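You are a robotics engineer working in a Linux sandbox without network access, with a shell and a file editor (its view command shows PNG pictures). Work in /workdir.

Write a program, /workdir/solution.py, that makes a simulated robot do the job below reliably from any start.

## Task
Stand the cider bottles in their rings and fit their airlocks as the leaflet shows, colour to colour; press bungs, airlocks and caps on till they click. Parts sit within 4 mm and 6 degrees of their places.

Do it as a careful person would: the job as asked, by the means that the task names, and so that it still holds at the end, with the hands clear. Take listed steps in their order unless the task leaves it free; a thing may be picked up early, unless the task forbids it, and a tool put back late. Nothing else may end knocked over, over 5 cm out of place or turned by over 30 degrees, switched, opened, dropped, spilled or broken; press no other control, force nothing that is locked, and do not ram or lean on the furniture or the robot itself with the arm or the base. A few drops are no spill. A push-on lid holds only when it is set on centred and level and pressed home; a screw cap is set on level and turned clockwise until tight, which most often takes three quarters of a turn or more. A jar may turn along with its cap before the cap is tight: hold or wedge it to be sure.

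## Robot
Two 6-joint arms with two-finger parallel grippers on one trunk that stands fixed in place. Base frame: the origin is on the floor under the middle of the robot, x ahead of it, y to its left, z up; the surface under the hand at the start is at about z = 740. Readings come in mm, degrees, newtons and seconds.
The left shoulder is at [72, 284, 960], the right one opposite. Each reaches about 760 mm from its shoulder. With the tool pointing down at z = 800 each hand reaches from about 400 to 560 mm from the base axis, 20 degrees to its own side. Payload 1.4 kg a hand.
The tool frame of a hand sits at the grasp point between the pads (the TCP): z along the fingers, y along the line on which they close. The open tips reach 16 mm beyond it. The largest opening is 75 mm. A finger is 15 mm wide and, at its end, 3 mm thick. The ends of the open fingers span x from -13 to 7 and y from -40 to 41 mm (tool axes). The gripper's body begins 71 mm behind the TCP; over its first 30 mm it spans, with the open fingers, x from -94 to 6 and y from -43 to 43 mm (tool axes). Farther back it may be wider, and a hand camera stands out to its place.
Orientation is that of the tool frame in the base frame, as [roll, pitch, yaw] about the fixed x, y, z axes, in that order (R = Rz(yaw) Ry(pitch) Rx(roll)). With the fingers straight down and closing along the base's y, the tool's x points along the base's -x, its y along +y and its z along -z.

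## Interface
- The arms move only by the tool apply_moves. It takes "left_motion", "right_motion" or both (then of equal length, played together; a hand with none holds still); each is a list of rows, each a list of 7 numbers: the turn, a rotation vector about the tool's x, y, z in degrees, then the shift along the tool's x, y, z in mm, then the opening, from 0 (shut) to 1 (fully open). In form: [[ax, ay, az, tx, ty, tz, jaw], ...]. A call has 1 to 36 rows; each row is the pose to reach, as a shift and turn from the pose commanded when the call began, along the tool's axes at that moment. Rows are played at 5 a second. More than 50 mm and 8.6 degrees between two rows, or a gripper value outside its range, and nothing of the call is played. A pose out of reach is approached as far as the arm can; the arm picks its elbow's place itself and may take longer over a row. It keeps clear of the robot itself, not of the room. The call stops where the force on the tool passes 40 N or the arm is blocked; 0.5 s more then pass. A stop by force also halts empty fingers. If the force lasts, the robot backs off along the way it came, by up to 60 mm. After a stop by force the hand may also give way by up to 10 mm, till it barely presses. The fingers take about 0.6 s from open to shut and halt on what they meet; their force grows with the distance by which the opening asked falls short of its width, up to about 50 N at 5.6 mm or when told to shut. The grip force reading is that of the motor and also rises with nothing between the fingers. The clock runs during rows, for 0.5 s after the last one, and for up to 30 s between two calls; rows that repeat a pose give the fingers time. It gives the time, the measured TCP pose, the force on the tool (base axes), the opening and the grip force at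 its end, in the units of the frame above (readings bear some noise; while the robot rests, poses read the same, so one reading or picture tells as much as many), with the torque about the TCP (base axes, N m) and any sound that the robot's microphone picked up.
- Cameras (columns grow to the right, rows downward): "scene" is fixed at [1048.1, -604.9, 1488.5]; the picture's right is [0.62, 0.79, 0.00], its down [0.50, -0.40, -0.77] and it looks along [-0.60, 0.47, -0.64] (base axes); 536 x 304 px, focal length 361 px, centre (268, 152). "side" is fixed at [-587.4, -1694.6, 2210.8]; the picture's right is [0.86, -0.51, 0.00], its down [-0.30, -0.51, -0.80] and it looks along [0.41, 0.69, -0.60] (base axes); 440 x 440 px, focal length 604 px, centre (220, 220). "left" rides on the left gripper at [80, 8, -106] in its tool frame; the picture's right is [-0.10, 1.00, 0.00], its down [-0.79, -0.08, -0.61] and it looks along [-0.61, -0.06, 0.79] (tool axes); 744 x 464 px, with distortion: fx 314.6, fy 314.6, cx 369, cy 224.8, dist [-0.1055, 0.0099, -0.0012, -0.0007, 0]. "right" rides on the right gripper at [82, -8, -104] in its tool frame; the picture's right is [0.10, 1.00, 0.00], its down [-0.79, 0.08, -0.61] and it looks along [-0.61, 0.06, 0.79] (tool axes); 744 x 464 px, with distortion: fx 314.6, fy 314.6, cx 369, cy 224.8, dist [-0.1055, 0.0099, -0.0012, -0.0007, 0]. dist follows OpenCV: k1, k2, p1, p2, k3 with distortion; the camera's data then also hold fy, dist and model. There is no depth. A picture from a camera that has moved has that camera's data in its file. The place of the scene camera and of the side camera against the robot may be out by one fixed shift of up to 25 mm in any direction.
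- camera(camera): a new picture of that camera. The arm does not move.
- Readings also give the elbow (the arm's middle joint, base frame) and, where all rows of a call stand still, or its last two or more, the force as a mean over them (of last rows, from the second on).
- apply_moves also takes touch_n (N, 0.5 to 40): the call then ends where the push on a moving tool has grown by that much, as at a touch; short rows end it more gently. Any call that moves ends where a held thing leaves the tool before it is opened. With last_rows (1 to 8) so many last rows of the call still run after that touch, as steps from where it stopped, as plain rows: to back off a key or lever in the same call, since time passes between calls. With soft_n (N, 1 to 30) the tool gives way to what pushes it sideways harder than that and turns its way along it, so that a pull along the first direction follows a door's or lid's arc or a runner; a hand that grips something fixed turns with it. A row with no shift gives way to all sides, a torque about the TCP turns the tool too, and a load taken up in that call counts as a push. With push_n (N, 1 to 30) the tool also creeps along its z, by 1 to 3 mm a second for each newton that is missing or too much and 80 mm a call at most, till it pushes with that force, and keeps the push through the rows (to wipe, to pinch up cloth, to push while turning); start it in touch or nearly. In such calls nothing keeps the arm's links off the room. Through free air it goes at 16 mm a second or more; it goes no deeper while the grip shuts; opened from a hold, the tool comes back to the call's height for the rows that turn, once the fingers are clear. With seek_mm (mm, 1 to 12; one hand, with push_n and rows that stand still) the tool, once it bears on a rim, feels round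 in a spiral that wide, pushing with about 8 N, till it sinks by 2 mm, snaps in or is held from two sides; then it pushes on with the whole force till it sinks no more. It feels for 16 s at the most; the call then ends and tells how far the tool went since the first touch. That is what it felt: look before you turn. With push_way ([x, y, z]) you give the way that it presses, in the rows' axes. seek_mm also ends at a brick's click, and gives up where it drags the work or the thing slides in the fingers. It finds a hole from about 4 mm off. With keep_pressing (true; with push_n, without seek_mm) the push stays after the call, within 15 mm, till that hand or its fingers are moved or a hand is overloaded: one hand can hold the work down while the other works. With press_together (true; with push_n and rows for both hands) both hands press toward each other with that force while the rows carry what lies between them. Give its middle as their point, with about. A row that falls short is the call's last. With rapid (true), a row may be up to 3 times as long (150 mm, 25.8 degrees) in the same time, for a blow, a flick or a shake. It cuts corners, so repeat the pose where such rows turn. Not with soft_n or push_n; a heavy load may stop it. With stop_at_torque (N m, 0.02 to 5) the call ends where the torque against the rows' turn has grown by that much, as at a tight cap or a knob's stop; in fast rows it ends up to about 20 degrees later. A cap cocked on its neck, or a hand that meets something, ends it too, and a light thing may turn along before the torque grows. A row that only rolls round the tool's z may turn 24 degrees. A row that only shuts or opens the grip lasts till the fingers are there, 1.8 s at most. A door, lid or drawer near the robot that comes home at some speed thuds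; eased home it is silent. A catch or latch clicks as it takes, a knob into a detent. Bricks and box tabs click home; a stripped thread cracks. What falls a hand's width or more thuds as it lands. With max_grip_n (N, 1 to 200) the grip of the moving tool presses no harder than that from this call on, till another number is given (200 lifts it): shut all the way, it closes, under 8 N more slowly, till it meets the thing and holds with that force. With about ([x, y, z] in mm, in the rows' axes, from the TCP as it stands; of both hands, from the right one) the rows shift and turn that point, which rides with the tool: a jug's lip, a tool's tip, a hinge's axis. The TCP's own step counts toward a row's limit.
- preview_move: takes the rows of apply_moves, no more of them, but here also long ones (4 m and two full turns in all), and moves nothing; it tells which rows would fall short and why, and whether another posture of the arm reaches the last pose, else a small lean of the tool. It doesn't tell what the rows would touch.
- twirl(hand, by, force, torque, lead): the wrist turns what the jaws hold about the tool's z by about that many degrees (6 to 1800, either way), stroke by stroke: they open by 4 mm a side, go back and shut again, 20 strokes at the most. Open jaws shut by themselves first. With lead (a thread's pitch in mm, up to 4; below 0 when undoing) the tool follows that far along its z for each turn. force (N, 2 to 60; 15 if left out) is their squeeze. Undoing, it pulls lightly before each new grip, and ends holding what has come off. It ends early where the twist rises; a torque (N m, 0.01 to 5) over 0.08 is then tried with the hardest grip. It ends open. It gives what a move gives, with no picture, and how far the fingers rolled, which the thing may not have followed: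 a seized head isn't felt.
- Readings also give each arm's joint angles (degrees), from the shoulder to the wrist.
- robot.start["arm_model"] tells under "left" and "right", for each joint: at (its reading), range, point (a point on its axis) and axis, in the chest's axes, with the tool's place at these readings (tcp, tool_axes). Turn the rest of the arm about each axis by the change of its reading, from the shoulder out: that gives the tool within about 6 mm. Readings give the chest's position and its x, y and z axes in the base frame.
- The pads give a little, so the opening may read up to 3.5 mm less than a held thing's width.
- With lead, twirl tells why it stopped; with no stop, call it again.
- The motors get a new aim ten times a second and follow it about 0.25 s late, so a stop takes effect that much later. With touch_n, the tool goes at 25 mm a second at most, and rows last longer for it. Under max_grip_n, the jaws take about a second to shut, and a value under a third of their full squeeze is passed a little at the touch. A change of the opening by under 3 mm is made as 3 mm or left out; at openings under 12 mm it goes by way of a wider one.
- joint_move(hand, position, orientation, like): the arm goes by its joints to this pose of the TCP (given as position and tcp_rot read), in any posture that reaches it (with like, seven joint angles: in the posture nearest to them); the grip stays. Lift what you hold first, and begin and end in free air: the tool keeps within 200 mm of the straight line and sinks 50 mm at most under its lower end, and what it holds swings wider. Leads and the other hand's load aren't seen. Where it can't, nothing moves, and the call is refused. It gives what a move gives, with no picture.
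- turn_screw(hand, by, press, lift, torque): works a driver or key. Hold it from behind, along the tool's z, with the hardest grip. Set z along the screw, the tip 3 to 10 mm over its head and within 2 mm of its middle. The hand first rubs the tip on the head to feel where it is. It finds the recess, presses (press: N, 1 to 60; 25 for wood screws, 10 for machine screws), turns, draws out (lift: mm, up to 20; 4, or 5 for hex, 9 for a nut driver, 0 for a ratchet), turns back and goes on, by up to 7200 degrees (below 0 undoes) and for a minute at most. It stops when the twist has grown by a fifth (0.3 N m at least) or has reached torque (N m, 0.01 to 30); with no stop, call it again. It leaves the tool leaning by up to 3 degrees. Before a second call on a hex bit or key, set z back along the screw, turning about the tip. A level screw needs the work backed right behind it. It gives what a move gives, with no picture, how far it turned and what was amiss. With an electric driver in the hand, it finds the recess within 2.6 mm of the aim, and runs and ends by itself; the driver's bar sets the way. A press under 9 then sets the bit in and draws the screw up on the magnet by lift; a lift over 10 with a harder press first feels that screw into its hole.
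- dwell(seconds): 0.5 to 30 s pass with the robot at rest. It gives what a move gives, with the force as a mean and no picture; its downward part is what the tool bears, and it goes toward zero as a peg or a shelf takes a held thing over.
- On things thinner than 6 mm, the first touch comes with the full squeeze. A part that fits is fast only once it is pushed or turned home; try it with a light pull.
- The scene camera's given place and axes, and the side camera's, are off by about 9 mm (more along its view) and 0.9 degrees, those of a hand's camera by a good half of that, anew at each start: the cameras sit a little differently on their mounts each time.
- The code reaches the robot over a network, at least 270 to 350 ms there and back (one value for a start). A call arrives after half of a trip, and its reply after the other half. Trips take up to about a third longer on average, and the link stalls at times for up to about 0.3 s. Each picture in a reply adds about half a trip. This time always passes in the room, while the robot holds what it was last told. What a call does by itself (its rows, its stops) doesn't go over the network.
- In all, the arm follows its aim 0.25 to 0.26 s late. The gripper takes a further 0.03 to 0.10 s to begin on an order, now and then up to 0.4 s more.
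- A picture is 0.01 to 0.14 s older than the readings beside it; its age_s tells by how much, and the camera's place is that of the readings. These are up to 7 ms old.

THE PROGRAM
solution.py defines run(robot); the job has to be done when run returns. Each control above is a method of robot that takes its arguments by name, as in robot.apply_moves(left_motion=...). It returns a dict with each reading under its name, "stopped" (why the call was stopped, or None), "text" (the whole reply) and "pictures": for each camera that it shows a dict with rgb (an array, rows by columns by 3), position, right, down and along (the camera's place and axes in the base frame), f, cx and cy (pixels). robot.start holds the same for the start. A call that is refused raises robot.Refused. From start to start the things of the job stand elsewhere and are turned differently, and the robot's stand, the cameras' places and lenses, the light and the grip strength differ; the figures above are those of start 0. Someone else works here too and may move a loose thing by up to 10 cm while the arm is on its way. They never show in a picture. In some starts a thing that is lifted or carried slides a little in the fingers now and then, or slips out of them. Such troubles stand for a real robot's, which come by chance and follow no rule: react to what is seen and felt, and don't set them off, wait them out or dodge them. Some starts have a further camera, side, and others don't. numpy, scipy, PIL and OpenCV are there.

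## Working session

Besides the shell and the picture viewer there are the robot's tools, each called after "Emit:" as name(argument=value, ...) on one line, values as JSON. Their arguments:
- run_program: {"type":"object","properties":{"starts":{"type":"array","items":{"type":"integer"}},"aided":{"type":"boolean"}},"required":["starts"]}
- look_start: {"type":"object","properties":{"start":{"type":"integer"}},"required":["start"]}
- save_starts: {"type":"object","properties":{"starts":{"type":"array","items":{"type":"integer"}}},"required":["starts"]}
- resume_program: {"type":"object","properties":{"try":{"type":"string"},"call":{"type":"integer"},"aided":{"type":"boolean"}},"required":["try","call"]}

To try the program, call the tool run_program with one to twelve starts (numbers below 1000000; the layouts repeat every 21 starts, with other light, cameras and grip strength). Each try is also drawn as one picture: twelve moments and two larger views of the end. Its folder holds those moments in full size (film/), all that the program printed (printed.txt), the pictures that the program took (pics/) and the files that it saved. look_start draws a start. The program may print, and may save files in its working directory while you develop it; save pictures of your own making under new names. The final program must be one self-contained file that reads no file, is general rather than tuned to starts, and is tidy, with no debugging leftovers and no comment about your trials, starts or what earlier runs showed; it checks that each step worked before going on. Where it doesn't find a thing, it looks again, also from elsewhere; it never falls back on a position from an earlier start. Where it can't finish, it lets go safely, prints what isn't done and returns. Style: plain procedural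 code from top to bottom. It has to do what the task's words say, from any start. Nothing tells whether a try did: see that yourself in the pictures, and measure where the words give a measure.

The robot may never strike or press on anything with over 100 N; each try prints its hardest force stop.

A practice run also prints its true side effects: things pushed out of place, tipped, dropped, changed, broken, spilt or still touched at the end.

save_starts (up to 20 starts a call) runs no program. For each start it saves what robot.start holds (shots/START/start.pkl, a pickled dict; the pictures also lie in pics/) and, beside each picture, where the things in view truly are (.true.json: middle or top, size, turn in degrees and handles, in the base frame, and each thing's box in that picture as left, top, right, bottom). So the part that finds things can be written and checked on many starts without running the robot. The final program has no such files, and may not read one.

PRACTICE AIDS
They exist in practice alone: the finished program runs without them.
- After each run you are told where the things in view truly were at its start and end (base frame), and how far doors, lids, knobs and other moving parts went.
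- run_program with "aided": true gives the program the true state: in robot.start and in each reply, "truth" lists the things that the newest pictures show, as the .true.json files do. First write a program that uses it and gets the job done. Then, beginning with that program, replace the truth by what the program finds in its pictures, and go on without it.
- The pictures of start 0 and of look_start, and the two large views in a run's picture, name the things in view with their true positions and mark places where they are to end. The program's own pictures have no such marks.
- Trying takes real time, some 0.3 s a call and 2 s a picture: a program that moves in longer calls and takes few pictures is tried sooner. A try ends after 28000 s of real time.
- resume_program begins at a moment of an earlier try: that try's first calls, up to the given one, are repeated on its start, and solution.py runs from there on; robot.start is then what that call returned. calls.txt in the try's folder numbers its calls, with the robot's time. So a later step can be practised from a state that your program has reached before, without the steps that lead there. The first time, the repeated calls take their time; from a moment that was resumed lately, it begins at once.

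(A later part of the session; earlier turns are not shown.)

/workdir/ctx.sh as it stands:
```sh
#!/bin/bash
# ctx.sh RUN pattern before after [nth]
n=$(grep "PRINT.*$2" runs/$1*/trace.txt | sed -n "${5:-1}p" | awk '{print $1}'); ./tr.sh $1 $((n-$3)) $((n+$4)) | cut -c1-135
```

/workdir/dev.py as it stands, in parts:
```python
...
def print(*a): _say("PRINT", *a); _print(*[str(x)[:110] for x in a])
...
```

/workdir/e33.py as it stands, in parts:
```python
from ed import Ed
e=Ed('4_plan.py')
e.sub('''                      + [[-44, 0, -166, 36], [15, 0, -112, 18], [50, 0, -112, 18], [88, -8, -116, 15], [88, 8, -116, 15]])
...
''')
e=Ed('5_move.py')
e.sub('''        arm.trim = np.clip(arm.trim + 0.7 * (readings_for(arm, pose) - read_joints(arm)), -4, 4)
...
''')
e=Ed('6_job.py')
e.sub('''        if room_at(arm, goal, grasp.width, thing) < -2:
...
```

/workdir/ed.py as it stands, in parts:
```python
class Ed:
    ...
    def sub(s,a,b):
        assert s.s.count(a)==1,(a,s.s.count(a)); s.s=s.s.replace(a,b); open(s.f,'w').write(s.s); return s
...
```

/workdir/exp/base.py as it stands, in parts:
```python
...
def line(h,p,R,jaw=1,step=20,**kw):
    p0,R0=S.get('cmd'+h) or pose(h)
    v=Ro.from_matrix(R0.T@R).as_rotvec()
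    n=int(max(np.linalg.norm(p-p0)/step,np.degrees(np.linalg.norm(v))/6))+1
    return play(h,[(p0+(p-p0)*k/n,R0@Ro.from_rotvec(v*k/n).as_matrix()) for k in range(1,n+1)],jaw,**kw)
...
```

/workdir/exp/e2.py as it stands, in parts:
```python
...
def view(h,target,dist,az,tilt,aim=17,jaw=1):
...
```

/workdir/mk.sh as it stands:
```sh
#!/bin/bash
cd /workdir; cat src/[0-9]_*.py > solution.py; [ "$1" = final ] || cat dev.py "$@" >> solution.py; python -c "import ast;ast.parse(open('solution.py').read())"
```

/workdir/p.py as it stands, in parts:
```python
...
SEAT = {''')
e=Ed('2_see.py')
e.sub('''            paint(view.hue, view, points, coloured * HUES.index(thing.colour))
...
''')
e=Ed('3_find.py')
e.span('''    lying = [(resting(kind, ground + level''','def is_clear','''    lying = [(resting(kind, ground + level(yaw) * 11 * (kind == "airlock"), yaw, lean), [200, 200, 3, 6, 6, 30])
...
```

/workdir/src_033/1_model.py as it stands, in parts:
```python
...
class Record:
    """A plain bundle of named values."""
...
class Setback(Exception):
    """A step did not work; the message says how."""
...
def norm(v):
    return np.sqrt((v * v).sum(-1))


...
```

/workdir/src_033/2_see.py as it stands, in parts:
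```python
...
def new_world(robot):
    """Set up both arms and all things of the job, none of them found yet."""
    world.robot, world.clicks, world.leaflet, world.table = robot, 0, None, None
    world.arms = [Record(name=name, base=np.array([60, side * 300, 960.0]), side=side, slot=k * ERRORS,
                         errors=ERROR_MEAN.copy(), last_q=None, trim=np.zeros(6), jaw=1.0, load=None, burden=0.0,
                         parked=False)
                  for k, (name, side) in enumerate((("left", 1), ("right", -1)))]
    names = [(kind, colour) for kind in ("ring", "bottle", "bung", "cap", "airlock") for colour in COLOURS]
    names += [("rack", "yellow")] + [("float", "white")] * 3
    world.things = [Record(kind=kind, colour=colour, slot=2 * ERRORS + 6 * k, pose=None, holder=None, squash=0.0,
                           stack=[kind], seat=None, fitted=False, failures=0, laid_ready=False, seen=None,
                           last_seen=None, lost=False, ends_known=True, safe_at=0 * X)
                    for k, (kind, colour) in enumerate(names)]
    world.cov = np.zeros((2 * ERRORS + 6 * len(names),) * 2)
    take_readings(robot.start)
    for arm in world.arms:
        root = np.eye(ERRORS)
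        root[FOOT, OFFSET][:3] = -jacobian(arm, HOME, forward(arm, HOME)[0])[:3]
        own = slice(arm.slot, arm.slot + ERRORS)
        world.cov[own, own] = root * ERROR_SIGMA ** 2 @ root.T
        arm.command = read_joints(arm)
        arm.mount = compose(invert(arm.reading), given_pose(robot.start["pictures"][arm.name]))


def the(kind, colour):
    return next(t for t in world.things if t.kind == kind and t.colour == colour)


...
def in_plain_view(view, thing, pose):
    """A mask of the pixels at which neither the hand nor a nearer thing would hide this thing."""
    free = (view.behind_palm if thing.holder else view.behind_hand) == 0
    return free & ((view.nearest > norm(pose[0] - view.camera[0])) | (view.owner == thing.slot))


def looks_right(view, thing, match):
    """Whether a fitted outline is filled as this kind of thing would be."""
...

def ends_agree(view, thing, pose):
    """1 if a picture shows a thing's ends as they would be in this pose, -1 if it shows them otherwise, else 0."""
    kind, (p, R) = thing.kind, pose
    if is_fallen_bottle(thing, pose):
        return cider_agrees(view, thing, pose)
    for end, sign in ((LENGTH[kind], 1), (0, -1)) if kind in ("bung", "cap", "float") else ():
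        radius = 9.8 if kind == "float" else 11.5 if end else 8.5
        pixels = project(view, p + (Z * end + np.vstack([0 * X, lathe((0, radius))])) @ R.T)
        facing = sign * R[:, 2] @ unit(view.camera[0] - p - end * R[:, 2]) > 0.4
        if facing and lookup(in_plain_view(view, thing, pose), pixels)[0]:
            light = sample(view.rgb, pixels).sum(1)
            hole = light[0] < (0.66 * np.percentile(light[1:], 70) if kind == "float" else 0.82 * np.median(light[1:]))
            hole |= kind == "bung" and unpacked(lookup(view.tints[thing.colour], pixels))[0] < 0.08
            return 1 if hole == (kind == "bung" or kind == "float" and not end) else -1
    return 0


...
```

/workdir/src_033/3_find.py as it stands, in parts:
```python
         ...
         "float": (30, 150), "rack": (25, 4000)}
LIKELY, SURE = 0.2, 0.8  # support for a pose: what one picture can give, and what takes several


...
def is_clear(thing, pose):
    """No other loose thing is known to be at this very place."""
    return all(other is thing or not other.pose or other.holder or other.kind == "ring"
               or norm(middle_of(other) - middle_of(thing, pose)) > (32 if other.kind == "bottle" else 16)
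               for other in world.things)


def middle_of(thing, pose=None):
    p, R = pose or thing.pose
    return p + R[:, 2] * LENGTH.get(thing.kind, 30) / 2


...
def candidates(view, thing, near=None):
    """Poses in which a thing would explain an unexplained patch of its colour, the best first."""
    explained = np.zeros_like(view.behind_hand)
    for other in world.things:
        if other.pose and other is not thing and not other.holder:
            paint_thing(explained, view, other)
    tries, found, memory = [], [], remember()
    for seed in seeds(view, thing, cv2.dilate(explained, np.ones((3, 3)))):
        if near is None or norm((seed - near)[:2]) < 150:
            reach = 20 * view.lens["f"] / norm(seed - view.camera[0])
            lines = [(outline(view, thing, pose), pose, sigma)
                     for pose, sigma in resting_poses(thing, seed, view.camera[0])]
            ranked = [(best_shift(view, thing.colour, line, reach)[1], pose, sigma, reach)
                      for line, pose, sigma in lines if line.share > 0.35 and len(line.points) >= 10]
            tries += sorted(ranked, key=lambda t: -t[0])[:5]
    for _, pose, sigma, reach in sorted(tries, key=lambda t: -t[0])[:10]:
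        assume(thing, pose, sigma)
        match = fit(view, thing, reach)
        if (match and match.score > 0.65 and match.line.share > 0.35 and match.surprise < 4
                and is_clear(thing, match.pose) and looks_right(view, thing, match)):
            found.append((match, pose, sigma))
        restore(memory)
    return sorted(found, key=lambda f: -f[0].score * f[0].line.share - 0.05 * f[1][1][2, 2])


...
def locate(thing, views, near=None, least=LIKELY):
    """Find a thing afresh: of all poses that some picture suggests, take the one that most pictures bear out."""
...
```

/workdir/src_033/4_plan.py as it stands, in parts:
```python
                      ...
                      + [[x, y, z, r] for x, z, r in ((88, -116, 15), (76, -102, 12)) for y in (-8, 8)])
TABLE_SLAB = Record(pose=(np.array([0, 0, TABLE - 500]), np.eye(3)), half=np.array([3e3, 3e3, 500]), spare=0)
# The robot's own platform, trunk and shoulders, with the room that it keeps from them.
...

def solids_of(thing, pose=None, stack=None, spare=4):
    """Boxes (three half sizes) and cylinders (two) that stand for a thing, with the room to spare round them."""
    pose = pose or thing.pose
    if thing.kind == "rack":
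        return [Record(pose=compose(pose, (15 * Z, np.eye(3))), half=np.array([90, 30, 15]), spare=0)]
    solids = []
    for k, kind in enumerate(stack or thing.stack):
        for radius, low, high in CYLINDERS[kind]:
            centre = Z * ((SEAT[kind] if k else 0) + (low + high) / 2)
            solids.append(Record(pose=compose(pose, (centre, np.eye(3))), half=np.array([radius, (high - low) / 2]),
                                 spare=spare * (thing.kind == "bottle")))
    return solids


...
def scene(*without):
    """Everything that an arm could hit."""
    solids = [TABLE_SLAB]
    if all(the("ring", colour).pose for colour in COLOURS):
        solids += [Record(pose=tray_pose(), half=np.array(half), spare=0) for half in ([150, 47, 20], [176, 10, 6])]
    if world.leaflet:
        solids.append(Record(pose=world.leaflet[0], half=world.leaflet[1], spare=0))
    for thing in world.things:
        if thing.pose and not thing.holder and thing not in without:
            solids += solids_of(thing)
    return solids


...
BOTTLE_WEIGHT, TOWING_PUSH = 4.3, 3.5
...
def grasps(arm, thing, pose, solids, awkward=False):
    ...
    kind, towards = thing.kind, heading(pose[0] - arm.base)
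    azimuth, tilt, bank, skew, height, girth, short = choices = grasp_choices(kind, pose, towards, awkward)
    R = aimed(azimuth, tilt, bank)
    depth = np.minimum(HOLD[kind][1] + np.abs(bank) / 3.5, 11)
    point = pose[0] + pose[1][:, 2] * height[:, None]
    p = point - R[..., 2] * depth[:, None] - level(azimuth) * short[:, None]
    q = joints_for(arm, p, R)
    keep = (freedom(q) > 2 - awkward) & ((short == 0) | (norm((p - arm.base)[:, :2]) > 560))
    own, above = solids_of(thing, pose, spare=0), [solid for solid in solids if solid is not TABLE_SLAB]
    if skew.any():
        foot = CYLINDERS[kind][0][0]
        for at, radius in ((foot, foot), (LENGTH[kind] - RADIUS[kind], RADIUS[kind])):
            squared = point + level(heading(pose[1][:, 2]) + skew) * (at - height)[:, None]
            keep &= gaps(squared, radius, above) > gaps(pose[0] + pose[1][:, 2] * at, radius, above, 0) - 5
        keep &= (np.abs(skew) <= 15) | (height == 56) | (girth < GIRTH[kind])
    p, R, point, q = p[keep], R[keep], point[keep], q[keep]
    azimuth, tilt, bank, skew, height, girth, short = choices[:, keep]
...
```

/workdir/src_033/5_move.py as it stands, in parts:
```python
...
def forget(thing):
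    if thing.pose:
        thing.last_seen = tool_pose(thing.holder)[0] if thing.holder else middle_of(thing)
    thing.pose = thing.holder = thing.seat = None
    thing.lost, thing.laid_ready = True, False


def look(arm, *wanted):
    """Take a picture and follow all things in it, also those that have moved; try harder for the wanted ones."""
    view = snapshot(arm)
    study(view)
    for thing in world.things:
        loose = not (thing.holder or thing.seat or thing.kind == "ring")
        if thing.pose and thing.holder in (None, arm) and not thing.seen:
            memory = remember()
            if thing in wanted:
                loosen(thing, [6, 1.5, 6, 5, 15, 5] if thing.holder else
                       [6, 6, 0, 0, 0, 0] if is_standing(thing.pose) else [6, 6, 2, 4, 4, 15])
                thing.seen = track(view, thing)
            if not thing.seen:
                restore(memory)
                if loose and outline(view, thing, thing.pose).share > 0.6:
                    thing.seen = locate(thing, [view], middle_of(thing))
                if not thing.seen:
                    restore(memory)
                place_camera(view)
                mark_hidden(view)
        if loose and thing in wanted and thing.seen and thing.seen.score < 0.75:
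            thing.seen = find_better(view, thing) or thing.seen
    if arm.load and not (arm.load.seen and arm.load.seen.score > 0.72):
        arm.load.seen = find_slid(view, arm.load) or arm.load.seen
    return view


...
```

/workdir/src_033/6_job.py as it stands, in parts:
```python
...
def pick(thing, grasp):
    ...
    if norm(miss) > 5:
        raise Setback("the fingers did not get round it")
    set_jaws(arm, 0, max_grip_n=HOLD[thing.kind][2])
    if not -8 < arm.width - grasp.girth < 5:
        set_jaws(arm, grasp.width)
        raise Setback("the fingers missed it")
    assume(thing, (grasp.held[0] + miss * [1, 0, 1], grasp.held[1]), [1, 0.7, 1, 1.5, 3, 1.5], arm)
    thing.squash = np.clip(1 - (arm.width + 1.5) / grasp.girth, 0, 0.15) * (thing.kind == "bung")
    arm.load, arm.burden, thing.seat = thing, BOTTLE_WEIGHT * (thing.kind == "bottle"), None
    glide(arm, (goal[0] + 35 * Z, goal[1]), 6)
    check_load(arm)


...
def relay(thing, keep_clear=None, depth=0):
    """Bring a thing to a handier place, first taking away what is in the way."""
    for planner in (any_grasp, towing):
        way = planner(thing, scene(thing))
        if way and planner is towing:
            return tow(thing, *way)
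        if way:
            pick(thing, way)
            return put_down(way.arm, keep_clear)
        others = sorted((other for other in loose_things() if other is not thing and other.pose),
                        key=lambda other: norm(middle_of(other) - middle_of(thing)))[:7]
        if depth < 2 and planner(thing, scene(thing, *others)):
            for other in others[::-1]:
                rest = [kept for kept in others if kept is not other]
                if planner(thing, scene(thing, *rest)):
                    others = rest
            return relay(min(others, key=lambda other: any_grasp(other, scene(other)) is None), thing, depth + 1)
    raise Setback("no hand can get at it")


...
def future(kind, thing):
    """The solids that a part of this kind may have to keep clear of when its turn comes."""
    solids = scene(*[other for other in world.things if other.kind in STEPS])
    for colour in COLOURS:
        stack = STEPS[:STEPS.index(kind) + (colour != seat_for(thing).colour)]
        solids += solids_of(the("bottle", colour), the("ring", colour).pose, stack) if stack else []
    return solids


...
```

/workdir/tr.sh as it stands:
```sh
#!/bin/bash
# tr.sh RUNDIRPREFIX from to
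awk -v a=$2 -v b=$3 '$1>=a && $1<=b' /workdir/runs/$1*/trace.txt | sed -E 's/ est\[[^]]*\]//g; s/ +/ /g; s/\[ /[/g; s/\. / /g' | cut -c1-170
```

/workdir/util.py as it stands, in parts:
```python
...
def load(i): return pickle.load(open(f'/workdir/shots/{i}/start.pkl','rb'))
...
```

```bash
cd /workdir && cat > e34.py <<'E'
from ed import Ed
e=Ed('2_see.py')
e.sub("last_seen=None, lost=False, ends_known=True, safe_at=0 * X)","last_seen=None, lost=False, ends_known=True, safe_at=0 * X, nudge=0.0)")
e.sub('''def ends_agree(view, thing, pose):
''','''def shines_white(view, thing, match):
    """Whether a fitted outline is pale all over and, where the light falls on it, whiter than the table."""
    inside = view.rgb[(match.line.ids > 0) & in_plain_view(view, thing, match.pose)].astype(float)
    if not len(inside) or np.percentile(inside.min(1) / (inside.max(1) + 1), 25) < 0.68:
        return False
    lit = inside[inside[:, 2] >= np.percentile(inside[:, 2], 88)].mean(0)
    return lit.min() > 0.82 * lit.max() and lit[2] > min(1.12 * np.median(view.rgb[:200:4, ::4, 2]), 245)


def ends_agree(view, thing, pose):
''')
e=Ed('3_find.py')
e.sub('''                and is_clear(thing, match.pose) and looks_right(view, thing, match)):
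            found.append''','''                and is_clear(thing, match.pose) and looks_right(view, thing, match)
                and (thing.colour != "white" or shines_white(view, thing, match))):
            found.append''')
e.sub('''LIKELY, SURE = 0.2, 0.8  # support for a pose: what one picture can give, and what takes several
''','''LIKELY, PLAIN, SURE = 0.2, 0.35, 0.8  # support for a pose: from a glimpse, from a plain view, from several
''')
e=Ed('5_move.py')
e.sub("thing.seen = locate(thing, [view], middle_of(thing))","thing.seen = locate(thing, [view], middle_of(thing), LIKELY if thing in wanted else PLAIN)")
e=Ed('4_plan.py')
e.sub('''    """Everything that an arm could hit."""
    solids = [TABLE_SLAB]
''','''    """Everything else that an arm could hit; to get at a part that is hemmed in, it may nudge light things."""
    solids, nudge = [TABLE_SLAB], max((thing.nudge for thing in without), default=0)
''')
e.sub('''            solids += solids_of(thing)
    return solids
''','''            solids += solids_of(thing, spare=4 if thing.kind == "bottle" else -nudge * (thing.kind != "ring"))
    return solids
''')
e.sub('''def solids_of(thing, pose=None, stack=None, spare=4):''','''def solids_of(thing, spare, pose=None, stack=None):''')
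e.sub("half=np.array([90, 30, 15]), spare=0)]","half=np.array([90, 30, 15]), spare=spare)]")
e.sub('''                                 spare=spare * (thing.kind == "bottle")))''','''                                 spare=spare))''')
e.sub("solids_of(thing, pose, spare=0)","solids_of(thing, 0, pose)")
e.sub('''spare=4 if thing.kind == "bottle" else -nudge * (thing.kind != "ring"))''','''{"bottle": STACK_SPARE, "ring": 0}.get(thing.kind, -nudge))''')
e.sub('''TABLE_SLAB = Record(''','''STACK_SPARE = 4
TABLE_SLAB = Record(''')
e=Ed('6_job.py')
e.sub('''solids_of(the("bottle", colour), the("ring", colour).pose, stack)''','''solids_of(the("bottle", colour), STACK_SPARE, the("ring", colour).pose, stack)''')
e.sub('''    raise Setback("no hand can get at it")
''','''    thing.nudge = min(thing.nudge + 1.5, 7.5)
    if thing.failures % 2:
        forget(thing)
    raise Setback("no hand can get at it")
''')
e.sub('''    arm.load, arm.burden, thing.seat = thing, BOTTLE_WEIGHT * (thing.kind == "bottle"), None
''','''    arm.load, arm.burden, thing.seat, thing.nudge = thing, BOTTLE_WEIGHT * (thing.kind == "bottle"), None, 0.0
''')
E
python e34.py && grep -n "solids_of" src/*.py *.py | cut -c1-150
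```

```text
src/4_plan.py:28:def solids_of(thing, spare, pose=None, stack=None):
src/4_plan.py:57:            solids += solids_of(thing, {"bottle": STACK_SPARE, "ring": 0}.get(thing.kind, -nudge))
src/4_plan.py:261:    own, above = solids_of(thing, 0, pose), [solid for solid in solids if solid is not TABLE_SLAB]
src/6_job.py:175:        solids += solids_of(the("bottle", colour), STACK_SPARE, the("ring", colour).pose, stack) if stack else []
e34.py:32:e.sub('''            solids += solids_of(thing)
e34.py:34:''','''            solids += solids_of(thing, spare=4 if thing.kind == "bottle" else -nudge * (thing.kind != "ring"))
e34.py:37:e.sub('''def solids_of(thing, pose=None, stack=None, spare=4):''','''def solids_of(thing, spare, pose=None, stack=None):''')
e34.py:40:e.sub("solids_of(thing, pose, spare=0)","solids_of(thing, 0, pose)")
e34.py:45:e.sub('''solids_of(the("bottle", colour), the("ring", colour).pose, stack)''','''solids_of(the("bottle", colour), STACK_SPARE, the("ring", c
solution.py:1043:def solids_of(thing, pose=None, stack=None, spare=4):
solution.py:1072:            solids += solids_of(thing)
solution.py:1276:    own, above = solids_of(thing, pose, spare=0), [solid for solid in solids if solid is not TABLE_SLAB]
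solution.py:1932:        solids += solids_of(the("bottle", colour), the("ring", colour).pose, stack) if stack else []
t27.py:9:items=[(t.kind+t.colour,solids_of(t,spare=0),middle_of(t)) for t in world.things if t.pose and not t.holder]+[('table',[TABLE_SLAB],0*X),('tr
t39.py:9:    print(p.round(),q.round(),place_of(arm,(p,R)).round(),'gap %.0f'%clearance(arm,p[None],R[None],arm.width,solids_of(tgt),load)[0])
t45.py:12:    S=scene(t); rack=solids_of(the('rack','yellow'))
t45.py:16:        rows.append((*ch[:6,k],f[k],clearance(arm,*a,[TABLE_SLAB])[0],clearance(arm,*a,rack)[0],clearance(arm,*a,solids_of(t,spare=0))[0]))
t51.py:12:        g=gaps(H,HAND_BALLS[:,3],solids_of(rack))
t52.py:10:    print(p.round(),place_of(arm,(p,R)).round(),'cam',cam.round(),'room %.1f'%room_at(arm,(p,R),54,th), ['%.0f'%clearance(arm,p[None],R[None
```

```bash
cd /workdir && bash mk.sh && timeout 200 python mock.py 5 | cut -c1-600; cp -r src src_034
```

```text
L5 air-g:l16> bot-g:l36 bot-r:l36 bot-b:l36 flo-w:r50> bun-r:r56~6> bun-r:l12 bun-g:l40 bun-b:l16 air-g:l-16 air-r:r32b-10s0h15> air-r:l-16 air-b:l32b0s15h72> air-b:l-24 flo-w:l20 flo-w:l24 flo-w:l24 cap-r:r16> cap-r:l20 cap-g:l24 cap-b:l24 OK | 435c 2718r 126p 53s
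```

Emit:
run_program(starts=[317,320,319,323,325,327,331,333,334], aided=true)

```text
start 317: the program ran to its end; ended at 1245 s after 645 calls; force stops 0; side effects: none; picture: runs/034_start317/film.png
truly, at the start (base frame, mm): red trial bottle middle [652.0, 566.0, 812.0], turned 3.0 degrees; airlock float middle [710.0, 194.0, 762.0], turned 17.0 degrees; green trial bottle middle [315.0, 297.0, 812.0], turned -94.0 degrees; airlock float middle [415.0, 122.0, 762.0], turned -8.0 degrees; blue trial bottle middle [375.0, 572.0, 812.0], turned -60.0 degrees; airlock float middle [585.0, 269.0, 762.0], turned -3.0 degrees; red bung middle [609.0, -137.0, 753.0], turned -59.0 degrees; red airlock middle [635.0, 155.0, 757.0], turned -158.0 degrees; red airlock cap middle [327.0, 11.0, 747.0], turned 59.0 degrees; green bung middle [443.0, -168.0, 753.0], turned -64.0 degrees; green airlock middle [638.0, -220.0, 757.0], turned -63.0 degrees; green airlock cap middle [320.0, 140.0, 747.0], turned -121.0 degrees; blue bung middle [489.0, -104.0, 753.0], turned 65.0 degrees; blue airlock middle [409.0, 203.0, 757.0], turned -126.0 degrees; blue airlock cap middle [645.0, 331.0, 747.0], turned 136.0 degrees
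truly, at the end (base frame, mm): red trial bottle middle [500.0, 400.0, 832.0], turned -8.0 degrees; airlock float middle [497.0, 302.0, 959.0], turned 26.0 degrees; green trial bottle middle [500.0, 301.0, 832.0], turned -113.0 degrees; airlock float middle [501.0, 201.0, 959.0], turned 6.0 degrees; blue trial bottle middle [500.0, 199.0, 832.0], turned -114.0 degrees; airlock float middle [500.0, 400.0, 959.0], turned -6.0 degrees; red bung middle [500.0, 400.0, 906.0], turned -28.0 degrees; red airlock middle [500.0, 400.0, 944.0], turned -158.0 degrees; red airlock cap middle [500.0, 400.0, 983.0], turned 120.0 degrees; green bung middle [500.0, 301.0, 906.0], turned -13.0 degrees; green airlock middle [500.0, 301.0, 944.0], turned -167.0 degrees; green airlock cap middle [500.0, 301.0, 983.0], turned -88.0 degrees; blue bung middle [500.0, 199.0, 906.0], turned 87.0 degrees; blue airlock middle [500.0, 199.0, 944.0], turned -179.0 degrees; blue airlock cap middle [500.0, 199.0, 983.0], turned 119.0 degrees
All three bottles are fitted.
calls 645 pics 144 t 1244 cpu 108

start 320: the program ran to its end; ended at 1316 s after 690 calls; force stops 0; side effects: none; picture: runs/034_start320/film.png
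truly, at the start (base frame, mm): red trial bottle middle [421.0, 658.0, 812.0], turned 15.0 degrees; airlock float middle [536.0, 342.0, 762.0], turned -152.0 degrees; green trial bottle middle [555.0, 433.0, 812.0], turned -175.0 degrees; airlock float middle [721.0, -133.0, 762.0], turned -161.0 degrees; blue trial bottle middle [439.0, 491.0, 812.0], turned 1.0 degrees; airlock float middle [300.0, 118.0, 762.0], turned 156.0 degrees; red bung middle [735.0, -84.0, 753.0], turned -80.0 degrees; red airlock middle [620.0, -95.0, 757.0], turned 9.0 degrees; red airlock cap middle [559.0, -305.0, 747.0], turned -27.0 degrees; green bung middle [500.0, -180.0, 753.0], turned 57.0 degrees; green airlock middle [531.0, 110.0, 757.0], turned -131.0 degrees; green airlock cap middle [413.0, -134.0, 747.0], turned 85.0 degrees; blue bung middle [324.0, -59.0, 753.0], turned -131.0 degrees; blue airlock middle [639.0, 232.0, 757.0], turned 22.0 degrees; blue airlock cap middle [271.0, -152.0, 747.0], turned 92.0 degrees; airlock rack middle [560.0, -50.0, 755.0], turned -90.0 degrees
truly, at the end (base frame, mm): red trial bottle middle [451.0, 349.0, 832.0], turned -23.0 degrees; airlock float middle [450.0, 248.0, 959.0], turned 115.0 degrees; green trial bottle middle [450.0, 249.0, 832.0], turned 162.0 degrees; airlock float middle [450.0, 349.0, 959.0], turned -85.0 degrees; blue trial bottle middle [449.0, 150.0, 832.0], turned -47.0 degrees; red bung middle [451.0, 349.0, 906.0], turned 30.0 degrees; red airlock middle [451.0, 349.0, 944.0], turned 179.0 degrees; red airlock cap middle [451.0, 349.0, 983.0], turned 100.0 degrees; green bung middle [450.0, 249.0, 906.0], turned 100.0 degrees; green airlock middle [450.0, 249.0, 944.0], turned 170.0 degrees; green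 airlock cap middle [450.0, 249.0, 983.0], turned 129.0 degrees; blue bung middle [449.0, 150.0, 906.0], turned -98.0 degrees; blue airlock middle [449.0, 150.0, 944.0], turned 163.0 degrees; blue airlock cap middle [449.0, 150.0, 983.0], turned 136.0 degrees
red bung: it is not where it was
All three bottles are fitted.
calls 690 pics 149 t 1316 cpu 108

start 319: the program ran to its end; ended at 1152 s after 624 calls; force stops 0; side effects: none; picture: runs/034_start319/film.png
truly, at the start (base frame, mm): red trial bottle middle [329.0, 678.0, 812.0], turned 75.0 degrees; airlock float middle [726.0, 338.0, 762.0], turned -26.0 degrees; green trial bottle middle [-4.0, 742.0, 812.0], turned 27.0 degrees; airlock float middle [488.0, 293.0, 762.0], turned 170.0 degrees; blue trial bottle middle [74.0, 649.0, 812.0], turned -171.0 degrees; airlock float middle [388.0, 488.0, 762.0], turned -143.0 degrees; red bung middle [565.0, 44.0, 753.0], turned 175.0 degrees; red airlock middle [415.0, 274.0, 757.0], turned -98.0 degrees; red airlock cap middle [762.0, 189.0, 747.0], turned 41.0 degrees; green bung middle [542.0, 524.0, 753.0], turned 126.0 degrees; green airlock middle [520.0, 426.0, 757.0], turned 73.0 degrees; green airlock cap middle [508.0, 204.0, 747.0], turned 159.0 degrees; blue bung middle [418.0, 106.0, 753.0], turned -105.0 degrees; blue airlock middle [488.0, 600.0, 758.0], turned 126.0 degrees; blue airlock cap middle [484.0, 545.0, 747.0], turned 132.0 degrees; airlock rack middle [608.0, 325.0, 755.0], turned -45.0 degrees
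truly, at the end (base frame, mm): red trial bottle middle [248.0, 529.0, 832.0], turned 68.0 degrees; airlock float middle [250.0, 529.0, 959.0], turned 9.0 degrees; green trial bottle middle [320.0, 459.0, 832.0], turned -43.0 degrees; airlock float middle [318.0, 459.0, 959.0], turned -157.0 degrees; blue trial bottle middle [390.0, 390.0, 832.0], turned 120.0 degrees; airlock float middle [388.0, 389.0, 959.0], turned 163.0 degrees; red bung middle [248.0, 529.0, 906.0], turned -107.0 degrees; red airlock middle [248.0, 529.0, 944.0], turned -161.0 degrees; red airlock cap middle [248.0, 529.0, 983.0], turned 102.0 degrees; green bung middle [320.0, 459.0, 906.0], turned 134.0 degrees; green airlock middle [320.0, 459.0, 944.0], turned -118.0 degrees; green airlock cap middle [320.0, 459.0, 983.0], turned -156.0 degrees; blue bung middle [390.0, 390.0, 906.0], turned -59.0 degrees; blue airlock middle [390.0, 390.0, 944.0], turned -154.0 degrees; blue airlock cap middle [390.0, 390.0, 983.0], turned 107.0 degrees
green airlock: it has moved
All three bottles are fitted.
calls 624 pics 145 t 1152 cpu 105

start 323: the program ran to its end; ended at 1246 s after 650 calls; force stops 0; side effects: none; picture: runs/034_start323/film.png
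truly, at the start (base frame, mm): red trial bottle middle [348.0, 626.0, 812.0], turned 42.0 degrees; airlock float middle [365.0, -272.0, 762.0], turned -139.0 degrees; green trial bottle middle [353.0, 196.0, 812.0], turned 69.0 degrees; airlock float middle [689.0, 47.0, 762.0], turned -157.0 degrees; blue trial bottle middle [405.0, 333.0, 812.0], turned -5.0 degrees; airlock float middle [488.0, -81.0, 762.0], turned 90.0 degrees; red bung middle [570.0, -301.0, 753.0], turned 9.0 degrees; red airlock middle [659.0, 167.0, 757.0], turned 130.0 degrees; red airlock cap middle [385.0, -124.0, 747.0], turned -171.0 degrees; green bung middle [670.0, -42.0, 753.0], turned 92.0 degrees; green airlock middle [685.0, -281.0, 757.0], turned -129.0 degrees; green airlock cap middle [413.0, -38.0, 747.0], turned 127.0 degrees; blue bung middle [703.0, -166.0, 753.0], turned -35.0 degrees; blue airlock middle [504.0, -159.0, 757.0], turned -33.0 degrees; blue airlock cap middle [637.0, -328.0, 747.0], turned 175.0 degrees
truly, at the end (base frame, mm): red trial bottle middle [498.0, 300.0, 832.0], turned 23.0 degrees; airlock float middle [499.0, 103.0, 959.0], turned -100.0 degrees; green trial bottle middle [500.0, 201.0, 832.0], turned 76.0 degrees; airlock float middle [498.0, 299.0, 959.0], turned -115.0 degrees; blue trial bottle middle [501.0, 101.0, 832.0], turned -35.0 degrees; airlock float middle [501.0, 201.0, 959.0], turned 121.0 degrees; red bung middle [498.0, 300.0, 906.0], turned 95.0 degrees; red airlock middle [498.0, 300.0, 944.0], turned 162.0 degrees; red airlock cap middle [498.0, 300.0, 983.0], turned -118.0 degrees; green bung middle [500.0, 201.0, 906.0], turned 97.0 degrees; green airlock middle [500.0, 201.0, 944.0], turned 169.0 degrees;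 green airlock cap middle [500.0, 201.0, 983.0], turned 159.0 degrees; blue bung middle [501.0, 101.0, 906.0], turned -16.0 degrees; blue airlock middle [501.0, 101.0, 944.0], turned 173.0 degrees; blue airlock cap middle [501.0, 101.0, 983.0], turned -141.0 degrees
All three bottles are fitted.
calls 650 pics 141 t 1246 cpu 98

start 325: the program ran to its end; ended at 1202 s after 683 calls; force stops 0; side effects: none; picture: runs/034_start325/film.png
truly, at the start (base frame, mm): red trial bottle middle [333.0, 676.0, 812.0], turned -108.0 degrees; airlock float middle [332.0, 320.0, 762.0], turned 8.0 degrees; green trial bottle middle [521.0, 682.0, 812.0], turned 90.0 degrees; airlock float middle [273.0, 175.0, 762.0], turned -177.0 degrees; blue trial bottle middle [623.0, 442.0, 812.0], turned 102.0 degrees; airlock float middle [583.0, 215.0, 762.0], turned -74.0 degrees; red bung middle [652.0, -16.0, 753.0], turned 48.0 degrees; red airlock middle [629.0, 103.0, 757.0], turned -27.0 degrees; red airlock cap middle [356.0, 122.0, 747.0], turned 38.0 degrees; green bung middle [629.0, 162.0, 753.0], turned -30.0 degrees; green airlock middle [557.0, 361.0, 757.0], turned -39.0 degrees; green airlock cap middle [249.0, -48.0, 747.0], turned 126.0 degrees; blue bung middle [366.0, -181.0, 753.0], turned -82.0 degrees; blue airlock middle [526.0, 173.0, 757.0], turned -76.0 degrees; blue airlock cap middle [474.0, -177.0, 747.0], turned 94.0 degrees; airlock rack middle [560.0, 50.0, 755.0], turned -90.0 degrees
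truly, at the end (base frame, mm): red trial bottle middle [449.0, 449.0, 832.0], turned -141.0 degrees; airlock float middle [448.0, 351.0, 959.0], turned 11.0 degrees; green trial bottle middle [449.0, 350.0, 832.0], turned 56.0 degrees; airlock float middle [452.0, 251.0, 959.0], turned -123.0 degrees; blue trial bottle middle [450.0, 251.0, 832.0], turned 81.0 degrees; airlock float middle [450.0, 448.0, 959.0], turned -84.0 degrees; red bung middle [449.0, 449.0, 906.0], turned 94.0 degrees; red airlock middle [449.0, 449.0, 944.0], turned -105.0 degrees; red airlock cap middle [449.0, 449.0, 983.0], turned 90.0 degrees; green bung middle [449.0, 350.0, 906.0], turned 32.0 degrees; green airlock middle [449.0, 350.0, 944.0], turned 60.0 degrees; green airlock cap middle [449.0, 350.0, 983.0], turned -154.0 degrees; blue bung middle [450.0, 251.0, 906.0], turned -30.0 degrees; blue airlock middle [450.0, 251.0, 944.0], turned -88.0 degrees; blue airlock cap middle [450.0, 251.0, 983.0], turned 136.0 degrees
All three bottles are fitted.
calls 683 pics 147 t 1202 cpu 91

start 327: the program ran to its end; ended at 1466 s after 715 calls; force stops 0; side effects: none; picture: runs/034_start327/film.png
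truly, at the start (base frame, mm): red trial bottle middle [574.0, 340.0, 812.0], turned 86.0 degrees; airlock float middle [717.0, -146.0, 762.0], turned 38.0 degrees; green trial bottle middle [366.0, 151.0, 812.0], turned -94.0 degrees; airlock float middle [294.0, -199.0, 762.0], turned -13.0 degrees; blue trial bottle middle [342.0, 282.0, 812.0], turned -137.0 degrees; airlock float middle [463.0, -109.0, 762.0], turned -97.0 degrees; red bung middle [544.0, -436.0, 753.0], turned -117.0 degrees; red airlock middle [570.0, -104.0, 757.0], turned -97.0 degrees; red airlock cap middle [445.0, -227.0, 747.0], turned 168.0 degrees; green bung middle [764.0, -349.0, 753.0], turned -106.0 degrees; green airlock middle [726.0, -391.0, 757.0], turned 14.0 degrees; green airlock cap middle [627.0, -37.0, 747.0], turned 1.0 degrees; blue bung middle [487.0, -367.0, 753.0], turned -8.0 degrees; blue airlock middle [621.0, 68.0, 757.0], turned 118.0 degrees; blue airlock cap middle [387.0, -125.0, 747.0], turned -24.0 degrees; airlock rack middle [589.0, -213.0, 755.0], turned -89.0 degrees
truly, at the end (base frame, mm): red trial bottle middle [500.0, 199.0, 832.0], turned 68.0 degrees; airlock float middle [501.0, 198.0, 959.0], turned 99.0 degrees; green trial bottle middle [500.0, 100.0, 832.0], turned -91.0 degrees; airlock float middle [500.0, 0.0, 959.0], turned 23.0 degrees; blue trial bottle middle [498.0, 1.0, 832.0], turned -178.0 degrees; airlock float middle [502.0, 100.0, 959.0], turned -89.0 degrees; red bung middle [500.0, 199.0, 906.0], turned -30.0 degrees; red airlock middle [500.0, 199.0, 944.0], turned 178.0 degrees; red airlock cap middle [500.0, 199.0, 983.0], turned -151.0 degrees; green bung middle [500.0, 100.0, 906.0], turned 180.0 degrees; green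 airlock middle [500.0, 100.0, 944.0], turned 141.0 degrees; green airlock cap middle [500.0, 100.0, 983.0], turned 8.0 degrees; blue bung middle [498.0, 1.0, 906.0], turned 35.0 degrees; blue airlock middle [498.0, 1.0, 944.0], turned 129.0 degrees; blue airlock cap middle [498.0, 1.0, 983.0], turned -4.0 degrees
green bung: it has moved
green bung: it has moved
All three bottles are fitted.
calls 715 pics 153 t 1466 cpu 111

start 331: the program ran to its end; ended at 1373 s after 701 calls; force stops 0; side effects: none; picture: runs/034_start331/film.png
truly, at the start (base frame, mm): red trial bottle middle [442.0, 427.0, 812.0], turned 153.0 degrees; airlock float middle [692.0, -71.0, 762.0], turned 22.0 degrees; green trial bottle middle [447.0, 700.0, 812.0], turned -86.0 degrees; airlock float middle [597.0, -316.0, 762.0], turned -48.0 degrees; blue trial bottle middle [588.0, 497.0, 812.0], turned 20.0 degrees; airlock float middle [394.0, -209.0, 762.0], turned 3.0 degrees; red bung middle [550.0, -241.0, 753.0], turned 40.0 degrees; red airlock middle [374.0, 156.0, 757.0], turned -14.0 degrees; red airlock cap middle [355.0, 200.0, 747.0], turned -41.0 degrees; green bung middle [495.0, -140.0, 753.0], turned 67.0 degrees; green airlock middle [645.0, 349.0, 757.0], turned -103.0 degrees; green airlock cap middle [649.0, 93.0, 747.0], turned -45.0 degrees; blue bung middle [321.0, -114.0, 753.0], turned 159.0 degrees; blue airlock middle [660.0, 163.0, 757.0], turned -173.0 degrees; blue airlock cap middle [617.0, 250.0, 747.0], turned 74.0 degrees; airlock rack middle [610.0, -100.0, 755.0], turned -90.0 degrees
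truly, at the end (base frame, mm): red trial bottle middle [499.0, 300.0, 832.0], turned 134.0 degrees; airlock float middle [498.0, 300.0, 959.0], turned 98.0 degrees; green trial bottle middle [501.0, 199.0, 832.0], turned -146.0 degrees; airlock float middle [500.0, 200.0, 959.0], turned 16.0 degrees; blue trial bottle middle [499.0, 100.0, 832.0], turned -26.0 degrees; airlock float middle [499.0, 102.0, 959.0], turned 16.0 degrees; red bung middle [499.0, 300.0, 906.0], turned 174.0 degrees; red airlock middle [499.0, 300.0, 944.0], turned 147.0 degrees; red airlock cap middle [499.0, 300.0, 983.0], turned -23.0 degrees; green bung middle [501.0, 199.0, 906.0], turned 79.0 degrees; green airlock middle [501.0, 199.0, 944.0], turned -74.0 degrees; green airlock cap middle [501.0, 199.0, 983.0], turned -28.0 degrees; blue bung middle [499.0, 100.0, 906.0], turned 167.0 degrees; blue airlock middle [499.0, 100.0, 944.0], turned 128.0 degrees; blue airlock cap middle [499.0, 100.0, 983.0], turned 53.0 degrees
All three bottles are fitted.
calls 701 pics 158 t 1373 cpu 103

start 333: the program ran to its end; ended at 1316 s after 679 calls; force stops 0; side effects: none; picture: runs/034_start333/film.png
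truly, at the start (base frame, mm): red trial bottle middle [401.0, 384.0, 812.0], turned 25.0 degrees; airlock float middle [664.0, -67.0, 762.0], turned -143.0 degrees; green trial bottle middle [539.0, 309.0, 812.0], turned 108.0 degrees; airlock float middle [518.0, -112.0, 762.0], turned -142.0 degrees; blue trial bottle middle [390.0, 160.0, 812.0], turned -61.0 degrees; airlock float middle [276.0, -287.0, 762.0], turned -173.0 degrees; red bung middle [569.0, -361.0, 753.0], turned 17.0 degrees; red airlock middle [515.0, -422.0, 757.0], turned -15.0 degrees; red airlock cap middle [748.0, -91.0, 747.0], turned -9.0 degrees; green bung middle [464.0, -206.0, 753.0], turned 49.0 degrees; green airlock middle [587.0, 106.0, 757.0], turned -54.0 degrees; green airlock cap middle [589.0, -9.0, 747.0], turned 171.0 degrees; blue bung middle [630.0, -332.0, 753.0], turned 129.0 degrees; blue airlock middle [428.0, -434.0, 757.0], turned -48.0 degrees; blue airlock cap middle [378.0, -227.0, 747.0], turned -43.0 degrees; airlock rack middle [610.0, -200.0, 755.0], turned -90.0 degrees
truly, at the end (base frame, mm): red trial bottle middle [499.0, 199.0, 832.0], turned -2.0 degrees; airlock float middle [501.0, 199.0, 959.0], turned -94.0 degrees; green trial bottle middle [500.0, 99.0, 832.0], turned 82.0 degrees; airlock float middle [499.0, 99.0, 959.0], turned -145.0 degrees; blue trial bottle middle [500.0, -1.0, 832.0], turned -81.0 degrees; airlock float middle [499.0, -1.0, 959.0], turned -137.0 degrees; red bung middle [499.0, 199.0, 906.0], turned 93.0 degrees; red airlock middle [499.0, 199.0, 944.0], turned 166.0 degrees; red airlock cap middle [499.0, 199.0, 983.0], turned 56.0 degrees; green bung middle [500.0, 99.0, 906.0], turned 77.0 degrees; green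 airlock middle [500.0, 99.0, 944.0], turned 159.0 degrees; green airlock cap middle [500.0, 99.0, 983.0], turned -128.0 degrees; blue bung middle [500.0, -1.0, 906.0], turned 167.0 degrees; blue airlock middle [500.0, -1.0, 944.0], turned -153.0 degrees; blue airlock cap middle [500.0, -1.0, 983.0], turned -22.0 degrees
All three bottles are fitted.
calls 679 pics 146 t 1316 cpu 107

start 334: the program ran to its end; ended at 1259 s after 671 calls; force stops 0; side effects: none; picture: runs/034_start334/film.png
truly, at the start (base frame, mm): red trial bottle middle [348.0, 501.0, 812.0], turned 9.0 degrees; airlock float middle [498.0, -273.0, 762.0], turned -152.0 degrees; green trial bottle middle [624.0, 633.0, 812.0], turned -71.0 degrees; airlock float middle [566.0, -27.0, 762.0], turned -78.0 degrees; blue trial bottle middle [404.0, 318.0, 812.0], turned 80.0 degrees; airlock float middle [677.0, 190.0, 762.0], turned -31.0 degrees; red bung middle [536.0, -145.0, 753.0], turned 51.0 degrees; red airlock middle [344.0, 147.0, 757.0], turned -27.0 degrees; red airlock cap middle [602.0, 209.0, 747.0], turned 49.0 degrees; green bung middle [658.0, -212.0, 753.0], turned -32.0 degrees; green airlock middle [721.0, -47.0, 757.0], turned 86.0 degrees; green airlock cap middle [513.0, 52.0, 747.0], turned 76.0 degrees; blue bung middle [388.0, -103.0, 753.0], turned 89.0 degrees; blue airlock middle [424.0, -222.0, 757.0], turned -141.0 degrees; blue airlock cap middle [383.0, 95.0, 747.0], turned 146.0 degrees; airlock rack middle [650.0, -4.0, 755.0], turned -91.0 degrees
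truly, at the end (base frame, mm): red trial bottle middle [500.0, 399.0, 832.0], turned -14.0 degrees; airlock float middle [498.0, 198.0, 959.0], turned -95.0 degrees; green trial bottle middle [499.0, 299.0, 832.0], turned -52.0 degrees; airlock float middle [499.0, 299.0, 959.0], turned -45.0 degrees; blue trial bottle middle [498.0, 199.0, 832.0], turned 64.0 degrees; airlock float middle [500.0, 398.0, 959.0], turned -8.0 degrees; red bung middle [500.0, 399.0, 906.0], turned 107.0 degrees; red airlock middle [500.0, 399.0, 944.0], turned -135.0 degrees; red airlock cap middle [500.0, 399.0, 983.0], turned 71.0 degrees; green bung middle [499.0, 299.0, 906.0], turned 52.0 degrees; green airlock middle [499.0, 299.0, 944.0], turned 168.0 degrees; green airlock cap middle [499.0, 299.0, 983.0], turned 106.0 degrees; blue bung middle [498.0, 199.0, 906.0], turned 128.0 degrees; blue airlock middle [498.0, 199.0, 944.0], turned 175.0 degrees; blue airlock cap middle [498.0, 199.0, 983.0], turned 166.0 degrees
All three bottles are fitted.
calls 671 pics 148 t 1259 cpu 95
```

```bash
cd /workdir && cat > audit.py <<'E'
"""audit.py RUNPREFIX: last true place of floats, sounds, tipped things"""
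import sys,glob,pickle,numpy as np,collections
for d in sorted(glob.glob(f'/workdir/runs/{sys.argv[1]}*')):
    start,LOG=pickle.load(open(d+'/log.pkl','rb'))
    heard=collections.Counter(str(r.get('heard'))[:30] for k,r in LOG if r.get('heard'))
    seated=set(); tipped={}; rack=[]
    for n,(k,r) in enumerate(LOG):
        for t in r.get('truth') or []:
            nm=t['name']; c=t['centre']
            if nm.endswith('float') and abs(c[2]-959)<2 and t['tilt']<8: seated.add((round(c[0]/50),round(c[1]/50))) if n>len(LOG)*.75 else None
            if nm.split()[-1] in('float','bottle','bung','cap') and t['tilt']>45 and c[2]<790: tipped.setdefault(nm,n)
            if nm.endswith('rack'): rack.append(c[:2])
    F=max(np.linalg.norm(r[h+'_contact_force']) for k,r in LOG for h in('left','right') if h+'_contact_force' in r)
    print(d[-12:],dict(heard),'floats',len(seated),'tipped',tipped,'rack moved %.0f'%np.linalg.norm(np.array(rack)-rack[0],axis=1).max(),'F %.0f'%F)
E
python audit.py 033; python audit.py 034; ./ctx.sh 034_start327 "has moved" 3 1 | cut -c1-150; ./ctx.sh 034_start327 "has moved" 3 1 2 | cut -c1-150;  ./ctx.sh 034_start320 "not where" 3 5 | cut -c1-150
```

```text
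033_start317 {'snap': 6} floats 2 tipped {} rack moved 0 F 19
033_start318 {'snap': 9} floats 3 tipped {} rack moved 0 F 25
033_start320 {'snap': 9} floats 3 tipped {} rack moved 0 F 24
033_start322 {'snap': 9} floats 3 tipped {} rack moved 7 F 22
033_start324 {'snap': 9} floats 3 tipped {} rack moved 0 F 25
033_start328 {'snap': 9} floats 3 tipped {} rack moved 0 F 19
033_start329 {'snap': 9} floats 3 tipped {} rack moved 0 F 25
033_start332 {'snap': 9} floats 3 tipped {} rack moved 0 F 25
034_start317 {'snap': 9} floats 3 tipped {} rack moved 0 F 25
034_start319 {'snap': 9} floats 3 tipped {} rack moved 0 F 27
034_start320 {'snap': 9} floats 3 tipped {'red bung': 176} rack moved 0 F 23
034_start323 {'snap': 9} floats 3 tipped {} rack moved 0 F 27
034_start325 {'snap': 9} floats 3 tipped {} rack moved 0 F 26
034_start327 {'snap': 9} floats 3 tipped {'green bung': 157} rack moved 0 F 23
034_start331 {'snap': 9} floats 3 tipped {} rack moved 0 F 23
034_start333 {'snap': 9} floats 3 tipped {} rack moved 6 F 28
034_start334 {'snap': 9} floats 3 tipped {} rack moved 0 F 25
157 351.4 look bun-g[0.98 n62 s0.2] t0 err[-3.5 1.4 -0 ] t0
159 354.7 locate bun-g 1.0 t86 err[-6.6 8.5 0.9] t90
159 354.7 look bun-g[1.00 n22 s1.6] t86 err[-6.6 8.5 0.9] t90
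159 354.7 PRINT green bung: it has moved
159 354.7 recover 
159 354.7 pick bun-g [310 20 0 0 20 34 0.]
159 354.7 locate bun-g 1.0 t86 err[-6.6 8.5 0.9] t90
159 354.7 look bun-g[1.00 n22 s1.6] t86 err[-6.6 8.5 0.9] t90
159 354.7 PRINT green bung: it has moved
159 354.7 recover 
159 354.7 pick bun-g [310 20 0 0 20 34 0.]
161 358.3 locate bun-g 1.0 t91 err[-3.1 1.1 0.8] t90
161 358.3 locate air-g None true[[726.0, -391.0, 757.0]]
161 358.3 look bun-g[1.00 n66 s0.8] t91 err[-3.1 1.1 0.8] t90
161 358.3 PRINT green bung: it has moved
161 358.3 recover 
161 358.3 pick bun-r [-16 16 0 0 20 34 0.]
175 370.7 pick bun-r [-53 16 0 0 20 34 0.]
178 384.2 locate bun-r None true[[239.0, 79.0, 756.0]]
178 384.2 look bun-r UNSEEN[0.49 n25 s2.1] t0 err[32.3 -55.2 -3 ] t90
178 384.2 PRINT red bung: it is not where it was
178 384.2 recover 
178 384.2 search bun-r 
183 394.6 locate bun-r 1.0 t90 err[-2.1 -0.2 0.2] t90
183 394.6 pick bun-g [-47 42 0 0 20 34 0.]
```

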